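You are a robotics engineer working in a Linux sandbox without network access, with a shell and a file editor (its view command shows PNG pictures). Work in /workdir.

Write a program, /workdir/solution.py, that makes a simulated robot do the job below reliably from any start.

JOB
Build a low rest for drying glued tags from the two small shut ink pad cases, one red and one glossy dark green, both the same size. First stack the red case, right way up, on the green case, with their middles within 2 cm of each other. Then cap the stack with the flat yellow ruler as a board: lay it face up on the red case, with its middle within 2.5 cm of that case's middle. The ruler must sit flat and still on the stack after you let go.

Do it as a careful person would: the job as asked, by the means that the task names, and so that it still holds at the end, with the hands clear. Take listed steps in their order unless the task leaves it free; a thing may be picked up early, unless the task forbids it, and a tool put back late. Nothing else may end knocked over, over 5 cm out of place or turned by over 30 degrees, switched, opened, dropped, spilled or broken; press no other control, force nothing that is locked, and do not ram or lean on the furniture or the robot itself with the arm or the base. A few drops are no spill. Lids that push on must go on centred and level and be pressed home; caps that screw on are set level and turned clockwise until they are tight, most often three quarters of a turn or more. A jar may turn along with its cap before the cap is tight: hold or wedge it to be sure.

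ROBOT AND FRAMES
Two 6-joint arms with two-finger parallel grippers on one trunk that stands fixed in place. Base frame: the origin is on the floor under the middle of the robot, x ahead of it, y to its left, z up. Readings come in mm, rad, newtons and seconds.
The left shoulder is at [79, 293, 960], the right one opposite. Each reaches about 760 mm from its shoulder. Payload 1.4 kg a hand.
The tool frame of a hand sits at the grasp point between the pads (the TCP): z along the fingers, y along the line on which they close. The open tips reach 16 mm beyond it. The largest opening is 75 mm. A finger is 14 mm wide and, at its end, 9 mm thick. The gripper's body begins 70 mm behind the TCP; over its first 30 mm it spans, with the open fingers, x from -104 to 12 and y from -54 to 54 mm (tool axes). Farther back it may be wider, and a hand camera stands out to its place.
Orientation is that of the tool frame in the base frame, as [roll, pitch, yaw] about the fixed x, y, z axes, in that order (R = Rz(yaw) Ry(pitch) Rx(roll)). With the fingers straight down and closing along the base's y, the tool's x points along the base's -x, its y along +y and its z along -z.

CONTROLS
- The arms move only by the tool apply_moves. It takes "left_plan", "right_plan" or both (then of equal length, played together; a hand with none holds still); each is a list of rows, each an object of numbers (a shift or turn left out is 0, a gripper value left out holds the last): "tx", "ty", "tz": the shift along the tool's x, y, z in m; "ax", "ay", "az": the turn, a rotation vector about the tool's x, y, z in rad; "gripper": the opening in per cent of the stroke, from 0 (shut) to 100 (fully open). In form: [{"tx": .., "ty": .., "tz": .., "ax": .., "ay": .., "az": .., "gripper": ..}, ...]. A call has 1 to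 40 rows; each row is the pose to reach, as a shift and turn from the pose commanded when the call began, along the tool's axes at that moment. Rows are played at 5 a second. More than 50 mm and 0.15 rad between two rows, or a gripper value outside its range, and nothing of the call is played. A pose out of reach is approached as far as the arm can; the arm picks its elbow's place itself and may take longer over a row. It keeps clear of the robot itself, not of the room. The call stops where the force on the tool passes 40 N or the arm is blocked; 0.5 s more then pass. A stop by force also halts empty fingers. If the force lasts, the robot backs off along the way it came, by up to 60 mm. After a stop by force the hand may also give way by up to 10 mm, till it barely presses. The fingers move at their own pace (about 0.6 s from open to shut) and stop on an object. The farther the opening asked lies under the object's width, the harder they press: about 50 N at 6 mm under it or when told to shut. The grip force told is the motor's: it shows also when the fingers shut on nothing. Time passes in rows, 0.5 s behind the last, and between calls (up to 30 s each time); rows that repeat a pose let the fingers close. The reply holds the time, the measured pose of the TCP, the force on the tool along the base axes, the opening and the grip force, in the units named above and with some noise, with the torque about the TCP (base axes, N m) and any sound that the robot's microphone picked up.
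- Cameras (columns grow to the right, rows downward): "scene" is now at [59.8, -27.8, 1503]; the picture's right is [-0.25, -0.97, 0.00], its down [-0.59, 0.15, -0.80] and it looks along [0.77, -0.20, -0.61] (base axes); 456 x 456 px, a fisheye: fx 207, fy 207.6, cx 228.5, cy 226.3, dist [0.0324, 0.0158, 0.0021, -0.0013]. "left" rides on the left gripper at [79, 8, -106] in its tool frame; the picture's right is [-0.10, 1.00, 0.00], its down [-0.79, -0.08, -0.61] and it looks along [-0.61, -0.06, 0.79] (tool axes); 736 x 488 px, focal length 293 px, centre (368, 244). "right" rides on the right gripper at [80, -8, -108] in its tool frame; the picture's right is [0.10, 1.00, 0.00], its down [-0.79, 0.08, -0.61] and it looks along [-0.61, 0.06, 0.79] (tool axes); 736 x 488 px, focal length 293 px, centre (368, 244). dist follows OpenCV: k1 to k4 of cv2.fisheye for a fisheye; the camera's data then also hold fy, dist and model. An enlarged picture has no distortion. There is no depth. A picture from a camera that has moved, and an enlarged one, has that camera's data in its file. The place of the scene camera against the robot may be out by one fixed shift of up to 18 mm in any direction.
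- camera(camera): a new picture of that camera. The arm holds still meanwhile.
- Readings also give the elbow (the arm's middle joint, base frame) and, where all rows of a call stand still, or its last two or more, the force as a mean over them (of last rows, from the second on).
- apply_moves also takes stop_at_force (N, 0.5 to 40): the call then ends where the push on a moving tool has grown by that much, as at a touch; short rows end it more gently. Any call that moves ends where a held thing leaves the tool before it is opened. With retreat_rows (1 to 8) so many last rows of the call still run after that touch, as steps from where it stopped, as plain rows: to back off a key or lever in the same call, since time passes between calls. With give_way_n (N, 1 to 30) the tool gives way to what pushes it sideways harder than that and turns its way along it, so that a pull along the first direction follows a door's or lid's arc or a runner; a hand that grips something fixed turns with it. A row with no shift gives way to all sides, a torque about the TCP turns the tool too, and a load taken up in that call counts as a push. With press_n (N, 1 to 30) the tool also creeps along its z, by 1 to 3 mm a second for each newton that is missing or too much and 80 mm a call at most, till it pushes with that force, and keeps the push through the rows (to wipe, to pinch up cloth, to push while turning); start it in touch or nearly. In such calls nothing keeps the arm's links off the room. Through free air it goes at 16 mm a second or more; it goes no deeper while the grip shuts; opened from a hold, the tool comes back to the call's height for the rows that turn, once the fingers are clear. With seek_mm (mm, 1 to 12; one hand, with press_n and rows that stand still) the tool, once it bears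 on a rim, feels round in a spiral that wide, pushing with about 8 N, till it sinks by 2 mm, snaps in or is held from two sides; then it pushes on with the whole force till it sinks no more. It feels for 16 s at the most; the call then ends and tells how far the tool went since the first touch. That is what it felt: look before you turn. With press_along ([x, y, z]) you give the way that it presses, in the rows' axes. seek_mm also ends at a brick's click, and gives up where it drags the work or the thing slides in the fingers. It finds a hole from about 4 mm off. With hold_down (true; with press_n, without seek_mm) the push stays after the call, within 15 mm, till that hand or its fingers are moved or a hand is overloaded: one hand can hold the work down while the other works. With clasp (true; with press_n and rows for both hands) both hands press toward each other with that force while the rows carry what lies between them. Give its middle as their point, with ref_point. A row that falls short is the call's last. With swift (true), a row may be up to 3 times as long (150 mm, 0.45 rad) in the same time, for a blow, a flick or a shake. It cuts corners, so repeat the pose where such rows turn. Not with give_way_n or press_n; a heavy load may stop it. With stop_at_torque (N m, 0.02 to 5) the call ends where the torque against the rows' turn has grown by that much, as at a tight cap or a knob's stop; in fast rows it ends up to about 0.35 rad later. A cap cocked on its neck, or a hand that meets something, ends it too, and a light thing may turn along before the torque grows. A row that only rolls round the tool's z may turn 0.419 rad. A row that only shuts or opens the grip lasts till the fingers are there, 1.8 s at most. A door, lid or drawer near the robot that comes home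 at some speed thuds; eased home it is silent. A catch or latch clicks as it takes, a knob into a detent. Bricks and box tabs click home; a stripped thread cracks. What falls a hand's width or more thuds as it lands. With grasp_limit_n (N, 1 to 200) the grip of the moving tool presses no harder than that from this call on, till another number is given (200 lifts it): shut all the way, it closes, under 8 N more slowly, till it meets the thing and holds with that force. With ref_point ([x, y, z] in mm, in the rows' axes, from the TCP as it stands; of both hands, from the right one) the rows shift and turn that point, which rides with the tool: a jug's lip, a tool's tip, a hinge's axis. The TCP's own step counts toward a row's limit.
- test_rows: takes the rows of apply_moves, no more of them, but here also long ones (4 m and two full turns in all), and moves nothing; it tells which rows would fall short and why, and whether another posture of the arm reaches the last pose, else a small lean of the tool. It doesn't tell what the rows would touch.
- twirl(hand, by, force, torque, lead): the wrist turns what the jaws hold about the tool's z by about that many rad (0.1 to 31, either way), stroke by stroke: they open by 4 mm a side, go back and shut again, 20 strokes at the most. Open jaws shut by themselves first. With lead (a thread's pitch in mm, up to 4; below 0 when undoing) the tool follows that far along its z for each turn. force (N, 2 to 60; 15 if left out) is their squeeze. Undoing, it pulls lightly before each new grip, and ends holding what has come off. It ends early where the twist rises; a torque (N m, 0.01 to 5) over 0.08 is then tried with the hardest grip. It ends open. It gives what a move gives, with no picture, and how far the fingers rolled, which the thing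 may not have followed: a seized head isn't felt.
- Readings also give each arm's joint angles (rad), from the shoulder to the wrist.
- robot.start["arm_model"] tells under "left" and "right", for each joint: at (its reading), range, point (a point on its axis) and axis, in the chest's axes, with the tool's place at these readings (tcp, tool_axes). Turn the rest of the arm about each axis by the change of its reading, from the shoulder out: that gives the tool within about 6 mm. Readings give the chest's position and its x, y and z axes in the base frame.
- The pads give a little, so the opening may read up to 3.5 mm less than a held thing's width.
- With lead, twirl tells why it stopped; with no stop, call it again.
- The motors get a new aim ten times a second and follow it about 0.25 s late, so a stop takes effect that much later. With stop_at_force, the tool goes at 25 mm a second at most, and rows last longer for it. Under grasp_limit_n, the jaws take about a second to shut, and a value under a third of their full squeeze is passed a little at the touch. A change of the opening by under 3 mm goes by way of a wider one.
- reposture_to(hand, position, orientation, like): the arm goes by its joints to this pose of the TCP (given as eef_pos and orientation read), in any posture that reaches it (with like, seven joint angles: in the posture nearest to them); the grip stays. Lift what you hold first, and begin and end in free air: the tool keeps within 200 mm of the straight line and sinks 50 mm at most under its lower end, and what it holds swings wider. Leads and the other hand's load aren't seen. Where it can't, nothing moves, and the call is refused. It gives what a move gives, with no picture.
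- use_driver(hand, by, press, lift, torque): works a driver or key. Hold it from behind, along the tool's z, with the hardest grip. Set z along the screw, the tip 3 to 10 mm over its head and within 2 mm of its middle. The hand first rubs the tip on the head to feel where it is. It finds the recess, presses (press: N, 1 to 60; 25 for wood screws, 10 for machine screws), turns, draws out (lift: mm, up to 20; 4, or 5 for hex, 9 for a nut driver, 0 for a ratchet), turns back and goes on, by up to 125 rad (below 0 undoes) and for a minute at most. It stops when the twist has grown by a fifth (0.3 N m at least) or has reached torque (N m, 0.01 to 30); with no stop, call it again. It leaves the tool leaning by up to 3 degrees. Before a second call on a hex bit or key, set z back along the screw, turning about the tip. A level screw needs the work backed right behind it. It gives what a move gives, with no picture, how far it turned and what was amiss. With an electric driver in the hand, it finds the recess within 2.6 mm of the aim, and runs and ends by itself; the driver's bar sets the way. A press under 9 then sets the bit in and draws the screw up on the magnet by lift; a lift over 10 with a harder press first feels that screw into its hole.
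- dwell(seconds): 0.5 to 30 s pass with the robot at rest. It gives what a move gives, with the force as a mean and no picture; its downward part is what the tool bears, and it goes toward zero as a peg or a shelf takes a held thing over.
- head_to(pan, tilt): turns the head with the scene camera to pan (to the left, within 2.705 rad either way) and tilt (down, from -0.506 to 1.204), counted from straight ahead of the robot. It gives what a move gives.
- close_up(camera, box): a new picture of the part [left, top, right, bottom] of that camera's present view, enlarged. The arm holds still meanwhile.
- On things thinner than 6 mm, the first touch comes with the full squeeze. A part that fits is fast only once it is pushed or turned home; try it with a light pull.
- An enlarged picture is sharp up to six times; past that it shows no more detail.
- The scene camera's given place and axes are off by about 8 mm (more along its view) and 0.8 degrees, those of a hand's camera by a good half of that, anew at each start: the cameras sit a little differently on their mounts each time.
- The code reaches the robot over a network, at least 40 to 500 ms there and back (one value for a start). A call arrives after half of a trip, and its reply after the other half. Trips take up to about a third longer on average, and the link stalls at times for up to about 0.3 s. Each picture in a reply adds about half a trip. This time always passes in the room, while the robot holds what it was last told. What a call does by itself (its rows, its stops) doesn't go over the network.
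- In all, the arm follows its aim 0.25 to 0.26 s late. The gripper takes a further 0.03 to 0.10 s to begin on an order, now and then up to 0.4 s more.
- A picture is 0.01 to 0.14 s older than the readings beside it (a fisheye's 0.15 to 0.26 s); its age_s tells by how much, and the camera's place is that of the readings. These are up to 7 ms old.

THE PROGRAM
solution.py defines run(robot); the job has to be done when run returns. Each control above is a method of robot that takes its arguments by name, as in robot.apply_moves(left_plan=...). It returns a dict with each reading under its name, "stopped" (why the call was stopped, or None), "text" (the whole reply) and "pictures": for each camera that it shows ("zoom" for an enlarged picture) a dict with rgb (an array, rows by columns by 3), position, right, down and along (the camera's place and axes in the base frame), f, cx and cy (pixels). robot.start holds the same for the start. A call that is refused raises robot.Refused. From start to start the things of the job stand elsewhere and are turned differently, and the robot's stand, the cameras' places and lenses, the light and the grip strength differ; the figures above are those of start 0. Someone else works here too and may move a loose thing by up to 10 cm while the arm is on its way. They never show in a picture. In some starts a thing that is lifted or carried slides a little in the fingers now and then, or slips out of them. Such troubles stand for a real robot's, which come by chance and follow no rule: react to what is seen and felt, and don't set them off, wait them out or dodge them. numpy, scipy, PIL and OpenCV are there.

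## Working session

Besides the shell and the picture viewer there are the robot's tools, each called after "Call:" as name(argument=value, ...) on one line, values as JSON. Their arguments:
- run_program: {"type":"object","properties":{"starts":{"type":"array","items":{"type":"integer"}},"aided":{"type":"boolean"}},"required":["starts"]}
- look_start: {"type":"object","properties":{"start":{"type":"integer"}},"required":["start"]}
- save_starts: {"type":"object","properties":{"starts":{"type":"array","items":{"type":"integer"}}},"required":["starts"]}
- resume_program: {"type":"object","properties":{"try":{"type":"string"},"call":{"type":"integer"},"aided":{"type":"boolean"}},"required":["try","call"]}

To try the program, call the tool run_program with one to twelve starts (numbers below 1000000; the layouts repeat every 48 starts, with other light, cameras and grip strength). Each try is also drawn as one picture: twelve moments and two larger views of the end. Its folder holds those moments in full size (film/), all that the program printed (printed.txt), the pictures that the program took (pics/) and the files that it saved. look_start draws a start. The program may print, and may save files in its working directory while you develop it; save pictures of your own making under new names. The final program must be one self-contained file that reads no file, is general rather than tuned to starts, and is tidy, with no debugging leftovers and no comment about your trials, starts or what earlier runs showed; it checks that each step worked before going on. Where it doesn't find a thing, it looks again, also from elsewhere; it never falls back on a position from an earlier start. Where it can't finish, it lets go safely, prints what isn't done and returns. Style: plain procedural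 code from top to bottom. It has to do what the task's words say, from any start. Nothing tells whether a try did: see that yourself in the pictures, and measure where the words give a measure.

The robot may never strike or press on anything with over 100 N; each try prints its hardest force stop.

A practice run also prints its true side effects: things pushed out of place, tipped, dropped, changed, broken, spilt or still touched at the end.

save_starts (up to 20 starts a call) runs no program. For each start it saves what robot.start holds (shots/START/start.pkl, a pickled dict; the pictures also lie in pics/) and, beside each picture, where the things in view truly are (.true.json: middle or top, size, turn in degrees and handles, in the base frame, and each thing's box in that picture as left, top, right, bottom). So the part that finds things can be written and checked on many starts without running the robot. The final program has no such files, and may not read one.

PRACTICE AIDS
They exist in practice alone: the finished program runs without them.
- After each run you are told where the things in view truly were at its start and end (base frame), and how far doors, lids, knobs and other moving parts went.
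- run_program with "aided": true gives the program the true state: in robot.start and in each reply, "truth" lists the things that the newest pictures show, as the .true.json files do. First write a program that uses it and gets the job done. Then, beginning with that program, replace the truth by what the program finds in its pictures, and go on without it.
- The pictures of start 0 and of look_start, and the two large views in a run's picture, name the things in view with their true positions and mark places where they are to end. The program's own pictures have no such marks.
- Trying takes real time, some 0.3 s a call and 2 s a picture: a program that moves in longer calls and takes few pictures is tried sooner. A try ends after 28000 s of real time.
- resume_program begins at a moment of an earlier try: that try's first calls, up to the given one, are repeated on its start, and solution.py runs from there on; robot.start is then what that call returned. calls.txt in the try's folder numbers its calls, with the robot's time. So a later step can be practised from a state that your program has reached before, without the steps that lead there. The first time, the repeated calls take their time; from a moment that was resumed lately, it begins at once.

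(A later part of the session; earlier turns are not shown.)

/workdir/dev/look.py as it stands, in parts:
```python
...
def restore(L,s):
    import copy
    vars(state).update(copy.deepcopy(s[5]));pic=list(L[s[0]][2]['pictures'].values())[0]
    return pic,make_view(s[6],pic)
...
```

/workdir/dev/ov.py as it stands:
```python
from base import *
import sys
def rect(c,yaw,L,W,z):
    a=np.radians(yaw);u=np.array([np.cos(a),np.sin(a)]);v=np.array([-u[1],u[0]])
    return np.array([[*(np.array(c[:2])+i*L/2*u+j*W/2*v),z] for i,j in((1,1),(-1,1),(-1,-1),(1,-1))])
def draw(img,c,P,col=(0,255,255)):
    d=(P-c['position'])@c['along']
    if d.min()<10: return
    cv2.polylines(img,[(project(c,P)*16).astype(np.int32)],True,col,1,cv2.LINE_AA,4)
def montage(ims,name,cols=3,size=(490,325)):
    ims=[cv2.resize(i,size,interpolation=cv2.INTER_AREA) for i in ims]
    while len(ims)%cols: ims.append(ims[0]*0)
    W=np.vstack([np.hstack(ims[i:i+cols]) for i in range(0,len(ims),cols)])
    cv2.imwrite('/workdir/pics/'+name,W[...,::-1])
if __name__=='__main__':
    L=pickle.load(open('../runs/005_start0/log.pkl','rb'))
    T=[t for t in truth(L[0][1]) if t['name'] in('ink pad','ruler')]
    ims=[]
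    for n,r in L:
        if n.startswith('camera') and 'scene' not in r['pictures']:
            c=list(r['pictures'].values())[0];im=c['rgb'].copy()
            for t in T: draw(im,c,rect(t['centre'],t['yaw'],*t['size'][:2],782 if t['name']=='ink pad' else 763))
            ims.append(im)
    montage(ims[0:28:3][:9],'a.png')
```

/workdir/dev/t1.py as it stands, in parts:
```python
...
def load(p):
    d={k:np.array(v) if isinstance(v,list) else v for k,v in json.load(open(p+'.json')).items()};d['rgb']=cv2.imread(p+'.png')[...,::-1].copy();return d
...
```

View /workdir/pics/a.png

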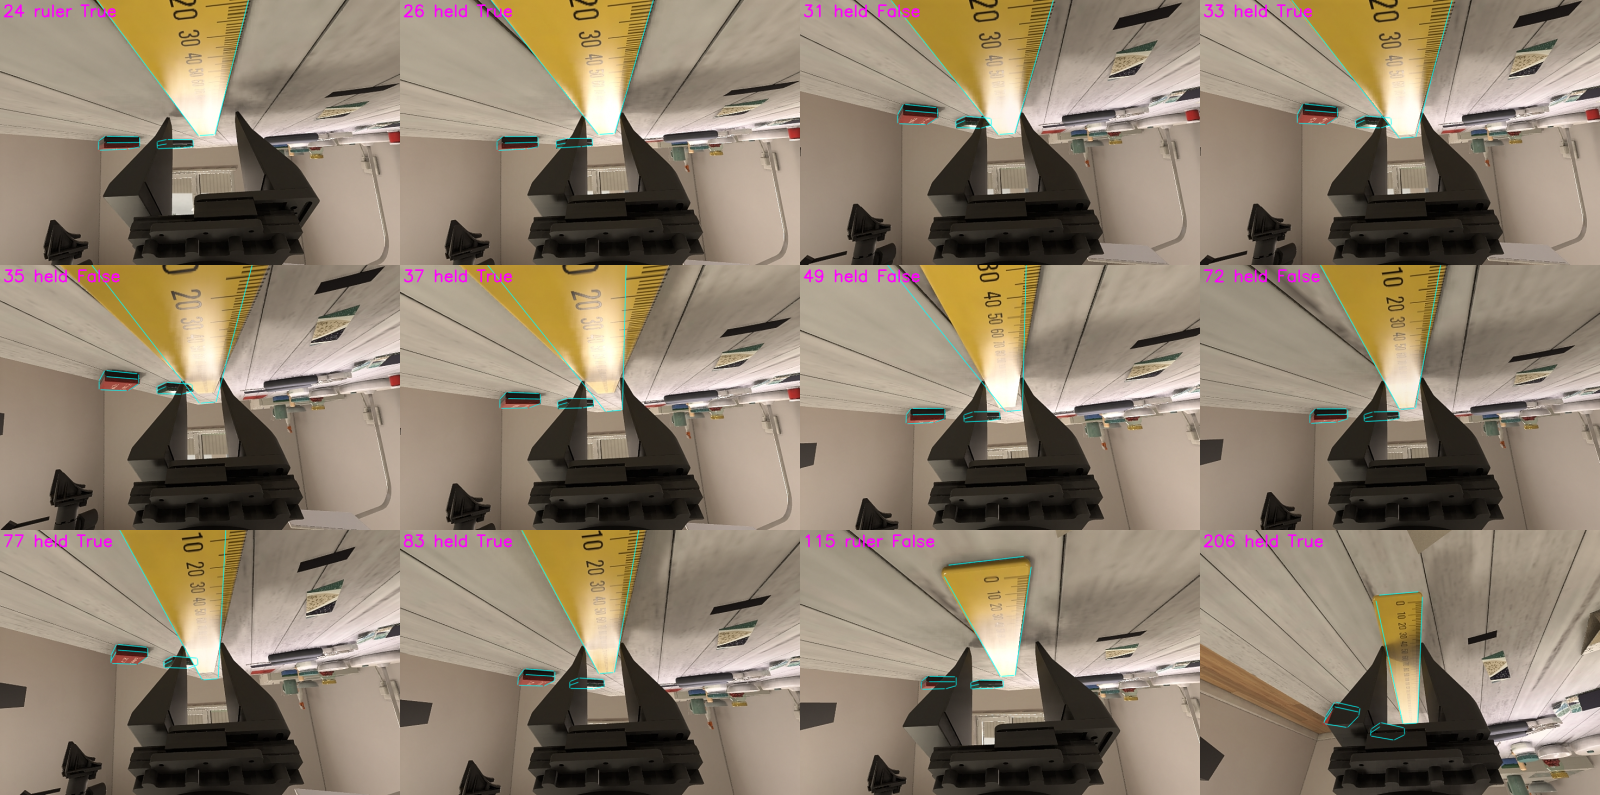

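```bash
cd /workdir/dev; python look.py 012 115 | cut -c1-170|head -4; cp ../pics/a.png ../pics/c1.png;  python look.py 012 31 held| cut -c1-170; cp ../pics/a.png ../pics/c2.png; python - <<'E'
import pickle,cv2,numpy as np
exec(open('look.py').read().split("if __name__")[0])
L=pickle.load(open('../runs/012_start1/log.pkl','rb'));S=pickle.load(open('../runs/012_start1/snap.pkl','rb'))
pic,v=restore(L,[s for s in S if s[0]==35][0])
a=cv2.imread('../pics/c1.png')[:500,:750,::-1];b=cv2.imread('../pics/c2.png')[...,::-1]
g=lambda m:np.dstack([np.uint8(np.clip(m*255,0,255))]*3)[:330,120:615]
montage([a,b,g(v.tint['ruler']),g(v.colour['ruler'])],'b.png',2,(750,500))
E
```

```text
fit [ 1.2 -0.2  0.8  1.2] [-15.4   4.2   0.1]
   ruler [489.3 150.9 760. ] 120.9 1 4 like 0.39 merit 0.00 0 col[ 0.1 -0.3] top:no top:no top:no
fit [ 1.2 -0.2  0.8  1.1] [-15.4   4.2   0.1]
   ruler [489.3 151.  760. ] 120.9 1 4 like 0.39 merit 0.00 0 col[ 0.2 -0.2] top:no top:no top[2.9 3.1]
fit [] [-0. -0.  0.]
   ruler [-8.7 -0.2 29.7] -179.9 1 3 like 0.46 merit 0.00 0 col:- top:no top[ 0.8 -0.5] top:no
held False
```

View /workdir/pics/b.png

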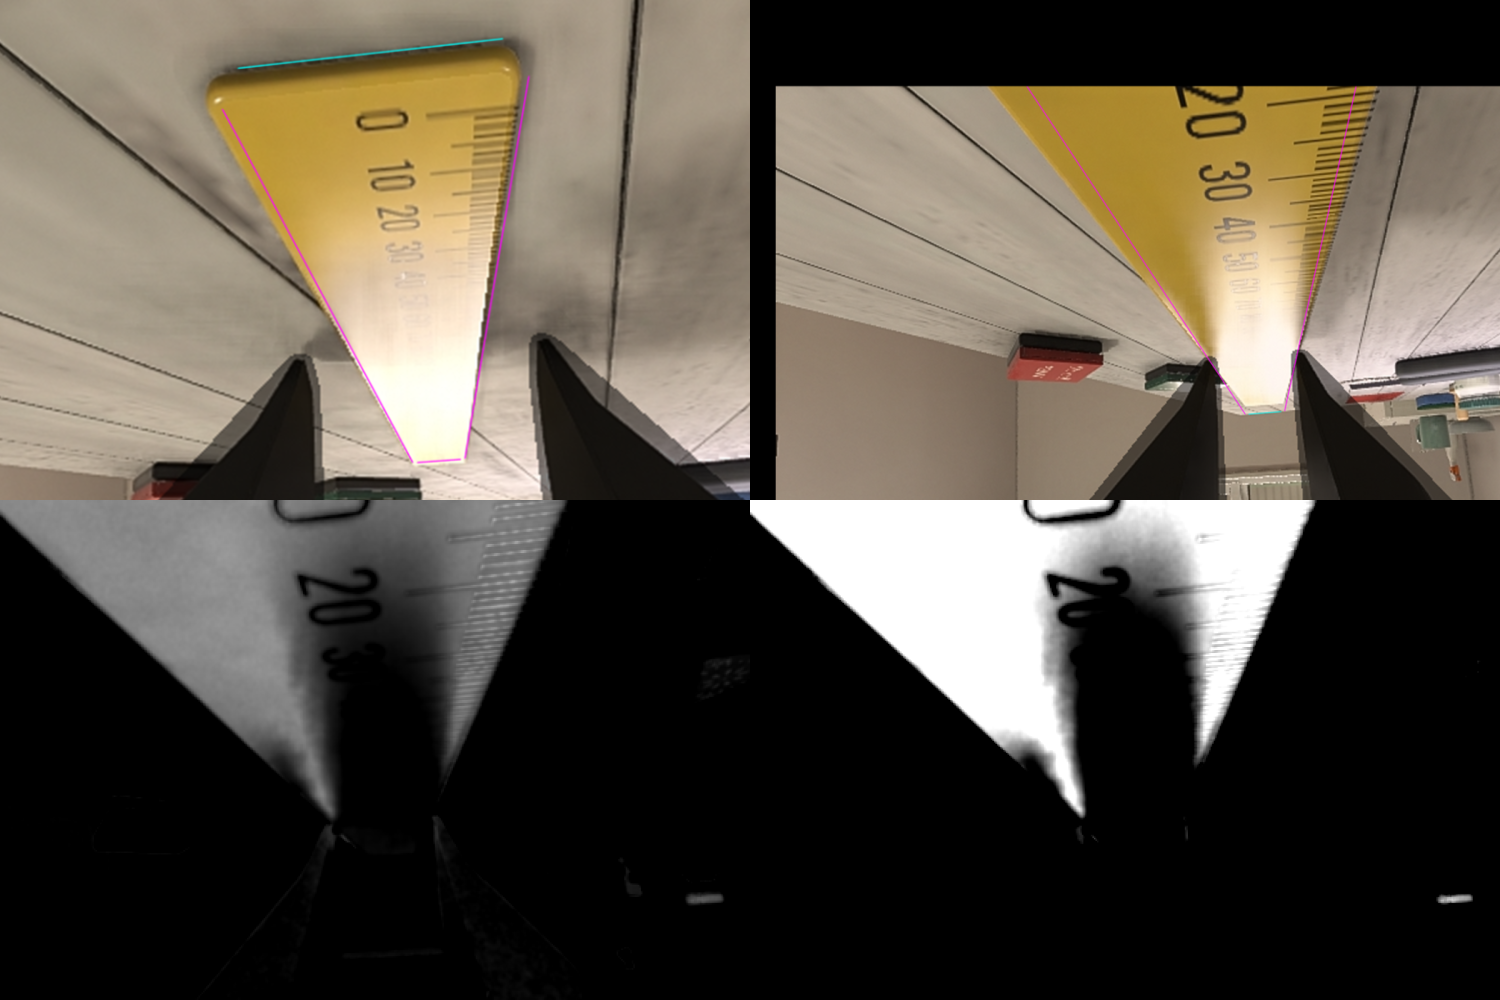

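```bash
cd /workdir/dev; wc -l *.py; cat mk.sh; cat p1_geometry.py
```

```text
   49 ba.py
   27 ba2.py
   55 base.py
   46 dbg.py
   17 e1.py
   36 e2.py
   11 e3.py
   23 e4.py
   23 e5.py
  117 ef.py
   23 em.py
   29 fm.py
   51 fm2.py
   22 fr.py
   41 kin.py
   35 look.py
   24 ov.py
  186 p1_geometry.py
  496 p2_vision.py
  190 p3_motion.py
  121 p4_plan.py
  180 p5_job.py
   31 pl.py
   19 reach.py
   15 replay.py
   23 show.py
    3 t.py
   24 t1.py
   39 v1.py
 1956 total
#!/bin/bash
cd /workdir/dev; cat p1_geometry.py p2_vision.py p3_motion.py "$@" > ../solution.py
"""Stack the red ink pad case on the green one, then cap the stack with the ruler.

Lengths are in mm and angles in rad. A pose is a 4 x 4 matrix in the base frame. A thing's
frame lies in the middle of its underside, with x along its length.
"""
from types import SimpleNamespace

import cv2
import numpy as np
from scipy.optimize import linprog
from scipy.spatial.transform import Rotation

DEG = np.pi / 180
UP = np.array([0.0, 0.0, 1.0])

# The workplace.
TABLE = 760.0
SIZE = {"green": (78.0, 56.0, 20.0), "red": (78.0, 56.0, 20.0), "ruler": (312.0, 34.0, 2.5)}
BELOW = {"green": (), "red": ("green",), "ruler": ("green", "red")}  # what a thing can lie on
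LID_RIM = 11.0  # height at which a case's dark base ends and its coloured lid begins

# The robot.
SHOULDER = {"left": np.array([60.0, 300.0, 960.0]), "right": np.array([60.0, -300.0, 960.0])}
SHOULDER_OUT, UPPER_ARM, FOREARM, ELBOW_BEND, WRIST_LINK = 20.0, 264.0, 252.3, 0.2403, 74.0
WRIST_IN_TOOL = np.array([-44.0, 0.0, -166.4])
STROKE = 75.0
# Finger geometry in tool axes, with y counted outward from the pad.
FINGER_EDGES = np.array([  # two ends of a visible edge, and the way into the finger
    [[6.1, 0.2, 12.1], [-2.1, 0.0, 11.4], [0, 1, 0]],
    [[-6.6, -0.1, 8.3], [-25.4, 0.5, -13.0], [0, 1, 0]],
    [[7.5, 3.2, 9.5], [7.5, 7.3, -13.1], [0, -1, 0]],
    [[7.7, 8.3, -17.4], [7.7, 14.8, -32.9], [0, -1, 0]]])
FINGER_HULL = np.array([[7, 0, 12], [-3, 0, 12], [7, 3, 11], [8, 8, -15], [8, 31, -70],
                        [8, 0, -70], [-25, 0, -13], [-66, 0, -70]], float)
BODY_HULL = np.array([[x, y, z] for x in (-104, -18) for y in (-54, 54) for z in (-68, -100)], float)

TIP_REACH, TIP_HALF_WIDTH = 14.0, 6.0
# Balls (x, y, z, radius) that fill a finger, and the gripper's body with its camera.
FINGER_BALLS = np.array([[3, 4, 11, 4], [-3, 4, 11, 4], [2, 6, -8, 6], [-15, 6, -10, 6], [-2, 10, -35, 10], [-33, 10, -35, 10]])
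BODY_BALLS = np.array([[x, y, -84, 18] for x in (-88, -46, -4) for y in (-38, 0, 38)] + [[80, y, -107, 16] for y in (-8, 8)])

# How things are taken.
OPENING = {"red": STROKE, "ruler": 60.0}
GRIP_RANGE = {"red": 22.0, "ruler": 90.0}  # farthest grip from the thing's middle
TIP_CLEARANCE = {"red": 4.0, "ruler": 0.0}  # height of the fingertips over the thing's underside
DETOUR_COST = 3.0

# Expected errors: of the head camera's axes and place; of an arm's joint offsets and place, and their drift.
HEAD_SPREAD = np.array([0.7 * DEG, 0.7 * DEG, 0.7 * DEG, 10.0, 10.0, 14.0])
ARM_SPREAD = np.array([1.0 * DEG, 3.5 * DEG, 3.0 * DEG, 4.5 * DEG, 20.0, 20.0, 10.0])
ARM_DRIFT = np.array([0.2 * DEG, 0.5 * DEG, 0.5 * DEG, 0.5 * DEG, 2.5, 2.5, 2.5])

state = SimpleNamespace()


# ---------------------------------------------------------------- geometry

def pose(position=(0, 0, 0), rotvec=(0, 0, 0)):
    T = np.eye(4)
    T[:3, :3] = cv2.Rodrigues(np.array(rotvec, float))[0]
    T[:3, 3] = position
    return T


def flat_pose(x, y, z, yaw):
    """Level pose or, from arrays, a whole array of them."""
    x, y, z, yaw = np.broadcast_arrays(x, y, z, yaw)
    T = np.zeros(x.shape + (4, 4))
    T[..., 0, 0] = T[..., 1, 1] = np.cos(yaw)
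    T[..., 1, 0], T[..., 0, 1] = np.sin(yaw), -np.sin(yaw)
    T[..., 2, 2] = T[..., 3, 3] = 1
    T[..., 0, 3], T[..., 1, 3], T[..., 2, 3] = x, y, z
    return T


def turn_about(point, rotvec):
    return pose(point, rotvec) @ pose(-point)


def raised(T, height):
    return pose(height * UP) @ T


def carry_points(T, points):
    return points @ np.swapaxes(T[..., :3, :3], -1, -2) + T[..., None, :3, 3]


def rotvec_of(T):
    return Rotation.from_matrix(T[:3, :3]).as_rotvec()


def heading(T):
    """Direction on the table that is square to the pose's y axis."""
    return np.arctan2(-T[..., 0, 1], T[..., 1, 1])


def wrap(angle, period=2 * np.pi):
    return (angle + period / 2) % period - period / 2


def corners(name):
    length, width, height = SIZE[name]
    return np.array([[i * length / 2, j * width / 2, k * height] for i in (-1, 1) for j in (-1, 1) for k in (0, 1)])


def grid(*axes):
    return [values.ravel() for values in np.meshgrid(*axes)]


def gap_between(A, B):
    """Level distance between the origins of two poses."""
    return np.linalg.norm(A[..., :2, 3] - B[..., :2, 3], axis=-1)


def alike(A, B, distance, angle):
    return gap_between(A, B) < distance and np.linalg.norm(rotvec_of(np.linalg.inv(A) @ B)) < angle


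def is_level(T):
    return T[2, 2] > np.cos(0.3 * DEG)


def resting(name, T):
    """The pose in which a thing lies at the place and heading of T: on the table, on another, or leaning on it."""
    length, width, _ = SIZE[name]
    level = flat_pose(*T[:2, 3], TABLE, heading(T))
    x, y = grid(np.linspace(-length / 2, length / 2, int(length / 4)), np.linspace(-width / 2, width / 2, 9))
    points, floor = carry_points(level, np.c_[x, y, 0 * x]), np.zeros(len(x))
    for other in set(BELOW[name]) & set(state.things):
        local = carry_points(np.linalg.inv(state.things[other]), points)
        over = (np.abs(local[:, :2]) < np.array(SIZE[other][:2]) / 2 - 3).all(1)
        floor = np.maximum(floor, over * (SIZE[other][2] - local[:, 2]))
    if not floor.any():
        return level
    rise, roll, height = linprog([0, 0, 1], -np.c_[x, y, np.ones(len(x))], -floor, bounds=(None, None)).x
    return level @ pose(height * UP, [np.arctan(roll), -np.arctan(rise), 0])


# ---------------------------------------------------------------- arm model

def wrist_axes(side, T):
    """Wrist centre, outward direction of the arm, and the wrist's pitch and yaw axes."""
    centre = T[..., :3, :3] @ WRIST_IN_TOOL + T[..., :3, 3]
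    out = (centre - SHOULDER[side]) * [1, 1, 0]
    out /= np.linalg.norm(out, axis=-1, keepdims=True)
    pitch_axis = np.cross(UP, out)
    yaw_axis = np.cross(pitch_axis, T[..., :3, 2])
    return centre, out, pitch_axis, yaw_axis / np.linalg.norm(yaw_axis, axis=-1, keepdims=True)


def bend(side, T, angles):
    """The tool's pose after turning the shoulder's yaw and the three wrist joints by these angles."""
    centre, _, pitch_axis, yaw_axis = wrist_axes(side, T)
    hinge = centre - WRIST_LINK * np.cross(yaw_axis, pitch_axis)
    return (turn_about(SHOULDER[side], angles[0] * UP) @ turn_about(hinge, angles[1] * pitch_axis)
            @ turn_about(centre, angles[2] * yaw_axis) @ turn_about(centre, angles[3] * T[:3, 2]) @ T)


def true_pose(side, read, error):
    """Where the tool is when it reads so; error holds four joint offsets and a shift."""
    return pose(error[4:]) @ bend(side, read, error[:4])


def read_pose(side, true):
    error = state.error[side]
    return bend(side, pose(-error[4:]) @ true, -error[:4])


def joint_room(side, T):
    """How far these tool poses are from the arm's limits, in mm of reach; a degree counts as 1.5 mm."""
    error = state.error[side]
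    centre, out, pitch_axis, yaw_axis = wrist_axes(side, pose(-error[4:]) @ T)
    x_axis, z_axis = T[..., :3, 0], T[..., :3, 2]
    pitch = np.arctan2((z_axis * out).sum(-1), z_axis[..., 2]) % (2 * np.pi)
    yaw = np.arcsin(np.clip((z_axis * pitch_axis).sum(-1), -1, 1))
    roll = np.arctan2((np.cross(yaw_axis, x_axis) * z_axis).sum(-1), (yaw_axis * x_axis).sum(-1))
    arm = centre - SHOULDER[side]
    ahead = (arm * out).sum(-1) - SHOULDER_OUT - WRIST_LINK * np.sin(pitch)
    above = arm[..., 2] - WRIST_LINK * np.cos(pitch)
    span = np.hypot(ahead, above)
    elbow = np.arccos(np.clip((span ** 2 - UPPER_ARM ** 2 - FOREARM ** 2) / (2 * UPPER_ARM * FOREARM), -1, 1))
    lift = np.arctan2(ahead, above) - np.arctan2(FOREARM * np.sin(elbow), UPPER_ARM + FOREARM * np.cos(elbow))
    angles = np.minimum.reduce([1.536 - abs(pitch - lift - elbow - ELBOW_BEND - error[1]),
                                1.35 - abs(yaw + error[2]), 2.059 - abs(roll - error[3])])
    return np.minimum.reduce([UPPER_ARM + FOREARM - span, ahead - 120, 1.5 * angles / DEG])
```

```bash
cd /workdir/dev; cat p2_vision.py
```

```text
# ---------------------------------------------------------------- pictures

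def lens_pose(picture):
    T = np.eye(4)
    T[:3] = np.column_stack([picture[key] for key in ("right", "down", "along", "position")])
    return T


def tool_reading(side, reply):
    return pose(reply[side + "_eef_pos"], Rotation.from_euler("xyz", reply[side + "_orientation"]).as_rotvec())


def camera_pose(view, error):
    """Pose of the view's camera under this estimate of the head's or the arm's error."""
    if view.camera == "scene":
        return view.read @ pose(error[3:], error[:3])
    return true_pose(view.camera, view.read, error) @ state.mount[view.camera]


def project(view, eye, points):
    """Pixels of points seen from the camera pose eye; what is behind the camera lands far outside."""
    local = (points - eye[:3, 3]) @ eye[:3, :3]
    return view.centre + view.f * local[..., :2] / np.maximum(local[..., 2:], 1.0)


def sample(image, pixels):
    """Values of an image at an N x M x 2 array of pixels; 0 outside it."""
    return cv2.remap(image, np.clip(pixels, -9, 9999).astype(np.float32), None, cv2.INTER_LINEAR)


def on_plane(view, eye, pixels, height):
    rays = np.c_[(pixels - view.centre) / view.f, np.ones(len(pixels))] @ eye[:3, :3].T
    return eye[:2, 3] + rays[:, :2] * (height - eye[2, 3]) / np.minimum(rays[:, 2:], -1e-3)


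def cover(view, eye, hulls, clear, pen=5):
    """Copy of the mask clear with the outlines of these convex point sets blanked."""
    clear = clear.copy()
    for points in hulls:
        share = np.linspace(0, 1, 17)[:, None, None, None]
        points = (points[:, None] * share + points[None] * (1 - share)).reshape(-1, 3)
        points = points[(points - eye[:3, 3]) @ eye[:3, 2] > 8]
        if len(points) > 2:
            outline = cv2.convexHull(np.rint(project(view, eye, points)).astype(np.int32))
            cv2.fillConvexPoly(clear, outline, 0)
            cv2.polylines(clear, [outline], True, 0, pen)
    return clear


def finger_points(points, opening, sign):
    return (points + [0, opening / 2, 0]) * [1, sign, 1]


def past_gripper(view, opening):
    hulls = [finger_points(FINGER_HULL, opening, sign) for sign in (-1, 1)] + [BODY_HULL]
    return cover(view, state.mount[view.camera], hulls, np.ones(view.shape, np.float32))


def make_view(camera, picture):
    """Prepare a picture: where it was taken from, its colour measures, and which pixels show the room."""
    rgb = cv2.GaussianBlur(picture["rgb"].astype(np.float32), (0, 0), 0.8)
    view = SimpleNamespace(camera=camera, rgb=rgb, shape=rgb.shape[:2], f=picture["f"], read=lens_pose(picture),
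                           centre=np.array([picture["cx"], picture["cy"]]), clear=np.ones(rgb.shape[:2], np.float32))
    if camera != "scene":
        view.read = view.read @ np.linalg.inv(state.given_mount[camera])
        view.clear = past_gripper(view, state.reply[camera + "_gripper_width"])
    rows, columns = np.nonzero(view.clear[::6, ::6])
    eye = camera_pose(view, state.error[camera])
    near = np.linalg.norm(on_plane(view, eye, 6.0 * np.c_[columns, rows], TABLE) - eye[:2, 3], axis=1) < 900
    logs = np.log(rgb + 10)
    tones = logs[6 * rows, 6 * columns][near if near.sum() > 50 else slice(None)]
    greyness = tones.mean(1) - 3 * np.ptp(tones, axis=1)
    r, g, b = cv2.split(logs - np.median(tones[greyness >= np.quantile(greyness, 0.6)], axis=0))
    view.light = (r + g + b) / 3
    view.tint = {"red": r - g - 0.8 * np.maximum(g - b, 0), "green": 1.5 * (g - r),
                 "ruler": 0.7 * (g - b - 1.5 * np.abs(r - g - 0.1))}
    view.colour = {name: np.clip((tint - 0.12) / 0.3, 0, 1) for name, tint in view.tint.items()}
    view.dark = np.clip((-view.light - 0.45) / 0.4, 0, 1) * (1 - np.maximum(view.colour["red"], view.colour["green"]))
    around = cv2.medianBlur(cv2.resize(np.uint8(np.clip(128 + 100 * view.light, 0, 255)), None, fx=0.125, fy=0.125), 31)
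    around = (cv2.resize(around, view.shape[::-1]).astype(np.float32) - 128) / 100
    view.glare = np.clip((view.light - around - 0.06) / 0.12, 0, 1)
    odd = (np.ptp([r, g, b], axis=0) > 0.16) | (np.abs(view.light - around) > 0.25)
    view.bare = 1 - cv2.medianBlur(np.uint8(odd), 5).astype(np.float32)
    return view


def hidden_by(view, eye, name, T, others):
    """Mask of the pixels in which this thing is not covered by the gripper or by a higher or nearer thing."""
    def rank(key, pose_):
        return pose_[2, 3] + SIZE[key][2] - 0.002 * gap_between(pose_, eye)
    hulls = [carry_points(other, corners(key)) for key, other in others.items()
             if key != name and rank(key, other) > rank(name, T)]
    return cover(view, eye, hulls, view.clear)


# ---------------------------------------------------------------- rough search by colour

def sides(name):
    """Outward normal, direction, distance from the middle and half length of a thing's four sides."""
    length, width, _ = SIZE[name]
    x, y = np.eye(3)[:2]
    return [(x, y, length / 2, width / 2), (y, x, width / 2, length / 2),
            (-x, y, length / 2, width / 2), (-y, x, width / 2, length / 2)]


def top_points(name):
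    length, width, height = SIZE[name]
    return np.array([[x, y, height] for x in np.linspace(3 - length / 2, length / 2 - 3, 2 + int(length / 15))
                     for y in np.linspace(3 - width / 2, width / 2 - 3, 1 + int(width / 15))])


def likeness(view, eye, name, poses, clear):
    """How well the picture's colours match the thing at each pose: near 1 for a full, clear view."""
    colour, dark = view.colour[name] * clear, view.dark * clear
    face = np.minimum(colour + 0.7 * view.glare * clear, 1)
    solid = face if name == "ruler" else np.maximum(face, dark)

    def mean(image, points):
        return sample(image, project(view, eye, carry_points(poses, points))).mean(1)

    score = mean(face, top_points(name))
    towards = np.einsum("nij,ni->nj", poses[:, :3, :3], eye[:3, 3] - poses[:, :3, 3])
    walls, shown = 0, 1e-6
    for normal, along, distance, half in sides(name):
        line = normal * distance + np.linspace(3 - half, half - 3, 2 + int(half / 12))[:, None] * along
        facing = np.maximum(towards @ normal - distance, 0) * half
        score -= 0.2 * np.where(facing > 0, mean(solid, line + 5 * normal), mean(solid, line + 4 * normal + SIZE[name][2] * UP))
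        if name != "ruler":
            past_ends = normal * distance + np.outer([-half - 5, half + 5], along) + 5 * UP
            walls += facing * (0.6 * mean(dark, line + 5 * UP) + 0.4 * mean(colour, line + 16 * UP) - 0.2 * mean(dark, past_ends))
            shown += facing
    return score if name == "ruler" else (score + walls / shown) / 2


def climb(view, eye, name, clear, start, reach, steps):
    """The likest level pose within reach (along, across, turn) of start, and its likeness."""
    best, reach = start, np.array(reach, float)
    for _ in range(3):
        along, across, turn = grid(*map(np.linspace, -reach, reach, steps))
        poses = best @ flat_pose(along, across, 0, turn)
        scores = likeness(view, eye, name, poses, clear) - 1e-4 * gap_between(poses, start)
        best = poses[scores.argmax()]
        reach, steps = 1.5 * reach / (np.array(steps) - 1), (5, 5, 5)
    return scores.max(), best


def refine(view, eye, name, clear, start):
    """The likest pose close to start, and its likeness."""
    if name != "ruler":
        return climb(view, eye, name, clear, start, (30, 30, 9 * DEG), (9, 9, 3))
    _, start = climb(view, eye, name, clear, start, (30, 30, 9 * DEG), (3, 13, 11))
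    return climb(view, eye, name, clear, start, (80, 2, 0.5 * DEG), (33, 3, 3))


def lifted(view, eye, name, clear, flat):
    """Poses in which a thing could rest that looks as if it lay on the table at flat, with their likeness."""
    found = []
    for height in np.arange(1 + 2 * len(BELOW[name])) * SIZE["red"][2] / 2:
        ray = eye[:3, 3] - flat[:3, 3]
        T = resting(name, pose(ray * height / ray[2]) @ flat)
        if abs(T[2, 3] - TABLE - height) < 8:
            score, T = refine(view, eye, name, clear, T)
            found.append((score, resting(name, T)))
    return found


def search(view, eye, name, clear, near=None):
    """Likely poses of a thing, near a pose or anywhere in reach, with their likeness; best first."""
    mask = cv2.morphologyEx(np.uint8(view.colour[name] * clear > 0.5), cv2.MORPH_CLOSE, np.ones((5, 5), np.uint8))
    _, labels, stats, _ = cv2.connectedComponentsWithStats(mask)
    found, blobs = [], 0
    for label in 1 + np.argsort(-stats[1:, cv2.CC_STAT_AREA])[:25]:
        points = on_plane(view, eye, np.argwhere(labels == label)[:, ::-1], TABLE + SIZE[name][2])
        middle = np.median(points, axis=0)
        if near is None:
            wanted = blobs < 8 and min(np.linalg.norm(middle - shoulder[:2]) for shoulder in SHOULDER.values()) < 860
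        else:
            wanted = blobs < 2 and np.linalg.norm(middle - near[:2, 3]) < 150 + SIZE[name][0] / 2
        if not wanted or len(points) < 12:
            continue
        blobs += 1
        if name == "ruler":
            axis = np.linalg.eigh(np.cov(points.T))[1][:, 1]
            start = flat_pose(*middle, TABLE, np.arctan2(axis[1], axis[0]))
            found.append(climb(view, eye, name, clear, start, (140, 15, 6 * DEG), (29, 7, 7)))
        else:
            for yaw in (0, 60 * DEG, 120 * DEG):
                found.append(climb(view, eye, name, clear, flat_pose(*middle, TABLE, yaw), (40, 40, 24 * DEG), (11, 11, 5)))
    found = [item for score, T in found if score > 0.25 for item in lifted(view, eye, name, clear, T)]
    return sorted(found, key=lambda item: -item[0])


# ---------------------------------------------------------------- fine fit to edges

def outline(name, towards):
    """Edges of a thing seen from this point of its own frame: (ends, way inward, look, play in mm)."""
    height = SIZE[name][2]
    edges, facing = [], []
    for index, (normal, along, distance, half) in enumerate(sides(name)):
        ends = normal * (distance - 0.2) + np.outer([3 - half, half - 3], along)
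        slope = (towards @ normal - distance) / max(towards[2], 1.0)
        facing.append(slope > 0)
        if slope <= 0:
            if towards[2] > height + 4:
                edges.append((ends + (height - (0.2 if name == "ruler" else 0.8)) * UP, -normal, "top", 0.3))
        elif name == "ruler":
            edges.append((ends, UP, "colour", 0.3))
        else:
            if index % 2 == 0:
                edges.append((ends + LID_RIM * UP, UP, "colour", 0.3))
            elif slope < 0.4:  # the lid has no rim on its hinge side, which may be either long side
                edges.append((ends + (LID_RIM + 3) * UP, UP, "colour", 0.3 + 3 * slope))
            if slope > 0.25:
                edges.append((ends - 0.3 * normal + 0.5 * UP, UP, "dark", 0.4))
    if name != "ruler":
        for index, (normal, _, distance, _) in enumerate(sides(name)):
            other, _, other_distance, _ = sides(name)[index - 1]
            if facing[index] != facing[index - 1]:
                corner = normal * (distance - 0.4) + other * (other_distance - 0.4)
                inward = -other if facing[index] else -normal
                edges.append((corner + np.outer([2, height - 2], UP), inward, "dark", 0.6))
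    return edges


def find_edge(view, eye, name, edge, T, clear, radius):
    """Look for an edge within radius pixels of where it should be.

    Gives None if it is out of sight, else a record whose pixels are None if nothing is there.
    """
    ends, inward, look, play = edge
    count = 24
    points = ends[0] + np.linspace(0, 1, 4 * count)[:, None] * (ends[1] - ends[0])
    pixels = project(view, eye, carry_points(T, points))
    inside = (pixels > 3).all(1) & (pixels < np.array(view.shape[::-1]) - 4).all(1)
    shown = np.nonzero(inside & (sample(clear, pixels[None])[0] > 0.99))[0]
    if len(shown) < 10 or np.linalg.norm(pixels[shown[-1]] - pixels[shown[0]]) < 9:
        return None
    chosen = shown[np.linspace(0, len(shown) - 1, count).astype(int)]
    points, pixels = points[chosen], pixels[chosen]
    run = pixels[-1] - pixels[0]
    share = (pixels - pixels[0]) @ run / (run @ run)
    normal = np.array([run[1], -run[0]]) / np.linalg.norm(run)
    if (project(view, eye, carry_points(T, points[:1] + inward))[0] - pixels[0]) @ normal > 0:
        normal = -normal
    record = SimpleNamespace(name=name, normal=normal, pixels=None)

    offsets = np.arange(-radius - 4, radius + 5)
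    grid = np.clip(pixels[:, None] + offsets[:, None] * normal, 0, np.array(view.shape[::-1]) - 1)

    def slope(image):
        return np.gradient(sample(image, grid), axis=1)

    if look == "dark":
        strength = np.maximum(slope(view.light), 0) / 0.15
    else:
        strength = np.maximum(-slope(view.tint[name]), 0) / 0.1
        if look == "top":
            strength += 1.5 * np.maximum(-slope(view.glare), 0)
    lean = int(min(1.5 * radius, 0.15 * np.linalg.norm(run))) + 1
    middle, skew = np.meshgrid(np.arange(4, len(offsets) - 4), np.arange(-lean, lean + 1), indexing="ij")
    lines = np.clip(np.rint(middle[..., None] + skew[..., None] * (share - 0.5)).astype(int), 0, len(offsets) - 1)
    rows = np.arange(count)
    scores = (strength / (1 + strength))[rows, lines].mean(-1) * (1 - 0.3 * (offsets[middle] / (radius + 1)) ** 2)
    line = lines[np.unravel_index(scores.argmax(), scores.shape)]
    strong = strength[rows, line] > 0.25
    if strong.sum() < count / 3:
        return record

    window = np.clip(line[:, None] + np.arange(-3, 4), 0, len(offsets) - 1)
    change = slope(view.rgb)[rows[:, None], window]
    change = (change * change.sum(1, keepdims=True)).sum(-1)
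    change = np.maximum(change - 0.35 * change.max(1, keepdims=True), 0) + 1e-9
    found = (change * offsets[window]).sum(1) / change.sum(1)
    weights = strong.astype(float)
    for _ in range(3):
        coefficients = np.polyfit(share, found, 1, w=weights)
        weights = strong / np.hypot(1, (np.polyval(coefficients, share) - found) / 0.4)
    pair = np.nonzero(weights > 0.4)[0]
    if len(pair) >= count / 3:
        pair = pair[[len(pair) // 8, -1 - len(pair) // 8]]
        record.points = points[pair]
        record.pixels = pixels[pair] + np.polyval(coefficients, share[pair])[:, None] * normal
        record.play = 0.25 + play * view.f / ((carry_points(T, record.points) - eye[:3, 3]) @ eye[:3, 2])
    return record


def misfit(view, eye, T, record):
    return (project(view, eye, carry_points(T, record.points)) - record.pixels) @ record.normal / record.play


def solve(groups_of, x, scale):
    """Robust least squares from x on; gives the solution and its covariance.

    groups_of gives pairs of residuals and their tolerance. A group far beyond its tolerance,
    such as a wrong edge or a thing that was moved, pulls only weakly.
    """
    def residuals(values):
        return np.concatenate([part for part, _ in groups_of(values)])

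    for turn in range(15):
        if turn % 5 == 0:
            base = residuals(x)
            slopes = np.column_stack([residuals(x + step) - base for step in np.diag(1e-4 * scale)]) / 1e-4
        groups = groups_of(x)
        weights = np.concatenate([np.full(len(part), 1 / (1 + part @ part / tolerance ** 2)) for part, tolerance in groups])
        inverse = np.linalg.inv(slopes.T * weights @ slopes + 1e-6 * np.eye(len(x)))
        x = x - scale * (inverse @ (slopes.T * weights) @ np.concatenate([part for part, _ in groups]))
    return x, inverse * np.outer(scale, scale)


def fit(view, eye_of, start, error, covariance, things, others, radii):
    """Fit the camera's error and the things' poses to the edges in the view.

    The error begins at start and is expected at error, within covariance; its new estimate and
    covariance are returned. Each thing has a pose T to begin at, an expected pose and a spread.
    It gets its fitted T, and the numbers of its edges that are in sight and that match.
    """
    whiten = np.linalg.cholesky(np.linalg.inv(covariance)).T
    names, count = list(things), len(error)
    free = {name: np.nonzero(things[name].spread)[0] for name in names}
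    cuts = np.cumsum([count] + [len(free[name]) for name in names])[:-1]
    x, scale = [start], [np.sqrt(np.diag(covariance))]
    for name in names:
        offset = np.linalg.inv(things[name].expected) @ things[name].T
        x.append(np.r_[offset[:3, 3], rotvec_of(offset)][free[name]])
        scale.append(things[name].spread[free[name]])
    x, scale = np.concatenate(x), np.concatenate(scale)

    def unpack(values):
        parts = np.split(values, cuts)
        poses = {}
        for name, part in zip(names, parts[1:]):
            step = np.zeros(6)
            step[free[name]] = part
            poses[name] = things[name].expected @ pose(step[:3], step[3:])
        return eye_of(parts[0]), poses

    def groups_of(values):
        eye, poses = unpack(values)
        return ([(whiten @ (values[:count] - error), np.inf)]
                + [(part, 2.0) for part in np.split(values / scale, cuts)[1:]]
                + [(misfit(view, eye, poses[r.name], r), max(2.0, radius / 1.5)) for r in seen])

    for radius in radii:
        eye, poses = unpack(x)
        records = []
        for name in names:
            clear = hidden_by(view, eye, name, poses[name], {**others, **poses})
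            for edge in outline(name, (np.linalg.inv(poses[name]) @ eye)[:3, 3]):
                records.append(find_edge(view, eye, name, edge, poses[name], clear, radius))
        records = [record for record in records if record is not None]
        seen = [record for record in records if record.pixels is not None]
        x, spread = solve(groups_of, x, scale)
    eye, poses = unpack(x)
    for name in names:
        thing = things[name]
        thing.T = poses[name]
        thing.in_sight = sum(record.name == name for record in records)
        thing.matched = sum(r.name == name and np.abs(misfit(view, eye, thing.T, r)).max() < 2.2 for r in seen)
    return x[:count], spread[:count, :count]


def calibrate_mount(view):
    """Find where the hand's camera really sits from the outline of the fingers; tells whether that worked."""
    side, opening = view.camera, state.reply[view.camera + "_gripper_width"]
    edges = [(finger_points(edge[:2], opening, sign), edge[2] * [1, sign, 1], "dark", 0.1)
             for edge in FINGER_EDGES for sign in (-1, 1)]
    spread = np.array([4, 4, 10, 0.002, 0.002, 0.002])
    x, everywhere = np.zeros(6), np.ones(view.shape, np.float32)

    def mount(values):
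        return state.given_mount[side] @ pose(values[:3], values[3:])

    def groups_of(values):
        return [(values / spread, np.inf)] + [(misfit(view, mount(values), np.eye(4), r), radius) for r in seen]

    for radius in (24, 12, 5, 3):
        records = [find_edge(view, mount(x), None, edge, np.eye(4), everywhere, radius) for edge in edges[2 * (radius > 12):]]
        seen = [record for record in records if record is not None and record.pixels is not None]
        x, _ = solve(groups_of, x, spread)
    good = sum(np.abs(misfit(view, mount(x), np.eye(4), record)).max() < 2 for record in seen) >= 6
    if good:
        state.mount[side] = mount(x)
    return good


# ---------------------------------------------------------------- finding things

def lying(T, last):
    """A thing to be fitted from T on, that was last seen at the pose last, or never."""
    if last is not None and abs(wrap(heading(T) - heading(last))) > np.pi / 2:
        T = T @ flat_pose(0, 0, 0, np.pi)
    give = 0.0 if is_level(T) else 1.0
    if last is not None and is_level(T) == is_level(last) and abs(T[2, 3] - last[2, 3]) <= 4 * give + 0.01:
        expected, shift, turn = last, 5.0, 1.2 * DEG
    else:
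        expected, shift, turn = T, 30.0, 15 * DEG
    return SimpleNamespace(T=T, expected=expected, spread=np.array([shift, shift, 3 * give, 4 * DEG * give, 3 * DEG * give, turn]))


def merit(view, eye, name, thing, others):
    """Rating of a fitted thing by its edges and by the colours of what shows of it: 0 if it isn't there."""
    clear = hidden_by(view, eye, name, thing.T, others)
    shown = sample(clear, project(view, eye, carry_points(thing.T, top_points(name)))[None]).mean()
    stayed = thing.spread[0] < 10 and gap_between(thing.T, thing.expected) < 12
    if thing.matched < max(2 if stayed else 3, 0.6 * thing.in_sight) or shown < 0.4 and not stayed:
        return 0.0
    inside = clear > cover(view, eye, [carry_points(thing.T, corners(name))], clear, 1)
    colour = view.colour[name][inside]
    solid = np.maximum.reduce([colour, 0.8 * view.glare[inside], view.dark[inside] * (name != "ruler")])
    thing.dbg = (colour.mean(), solid.mean())
    if len(colour) < 40 or colour.mean() < 0.08 or solid.mean() < 0.5:
        return 0.0
    return (thing.matched / thing.in_sight + solid.mean()) / 2


def all_poses(view):
    """Where the things are believed to be as the view was taken."""
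    poses = dict(state.things)
    if state.held:
        side = state.held.side
        read = view.read if view.camera == side else tool_reading(side, state.reply)
        poses[state.held.name] = true_pose(side, read, state.error[side]) @ state.held.T
    return poses


def locate(view, name, guesses=None):
    """Find a thing in the view, and correct the camera's pose by it and by the other things in sight.

    Without guesses it is sought where it was last seen and then round about. Tells whether it was found.
    """
    camera, others = view.camera, all_poses(view)
    error, covariance = state.error[camera], state.covariance[camera]
    last = others.pop(name, None)

    def eye_of(values):
        return camera_pose(view, values)

    def candidates():
        eye = eye_of(error)
        clear = hidden_by(view, eye, name, guesses[0] if guesses else last, others)
        for T in guesses or [last]:
            yield refine(view, eye, name, clear, T)[1]
        if not guesses:
            yield last
            yield from (T for score, T in search(view, eye, name, clear, last)[:4] if score > 0.2)

    best = SimpleNamespace(merit=0.0)
    for T in candidates():
        thing = lying(T, last)
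        thing.error, _ = fit(view, eye_of, error, error, covariance, {name: thing}, others, (10, 5, 3))
        thing.merit = merit(view, eye_of(thing.error), name, thing, others)
        plausible = (abs(resting(name, thing.T)[2, 3] - thing.T[2, 3]) < 7
                     and (thing.error - error) @ np.linalg.solve(covariance, thing.error - error) < 40)
        if plausible and thing.merit > best.merit:
            best = thing
        if best.merit > 0.85:
            break
    if not best.merit:
        return False

    things, eye = {name: best}, eye_of(best.error)
    others[name] = best.T
    for key, T in state.things.items():
        if key != name:
            score, start = climb(view, eye, key, hidden_by(view, eye, key, T, others), T, (24, 24, 4 * DEG), (9, 9, 5))
            things[key] = lying(start if score > 0.5 else T, T)
    start = best.error
    while True:
        new_error, new_covariance = fit(view, eye_of, start, error, covariance, things, others, (5, 3))
        poor = [key for key in things if not merit(view, eye_of(new_error), key, things[key], others)]
        if not poor:
            break
        if poor == [name] and len(things) == 1:
            return False
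        things = {key: thing for key, thing in things.items() if key == name or key not in poor and name not in poor}
    state.error[camera], state.covariance[camera] = new_error, new_covariance
    state.things.update({key: thing.T for key, thing in things.items()})
    state.seen.update(things)
    return True


def check_hold(view):
    """Measure where the held thing sits in the fingers now; tells whether it shows there."""
    held = state.held
    spread = np.array([10 if held.name == "red" else 0, 1.5, 6, 1.5 * DEG, 6 * DEG, 1.5 * DEG])
    thing = SimpleNamespace(T=held.T, expected=held.T, spread=spread)
    bare = SimpleNamespace(**{**vars(view), "clear": np.ones_like(view.clear) if held.name == "red" else view.clear})
    fit(bare, lambda values: state.mount[held.side] @ pose(values), np.zeros(3), np.zeros(3), 0.01 * np.eye(3),
        {held.name: thing}, {}, (20, 10, 5, 3))
    if thing.matched < max(2, 0.55 * thing.in_sight):
        return False
    held.T = thing.T
    return True
```

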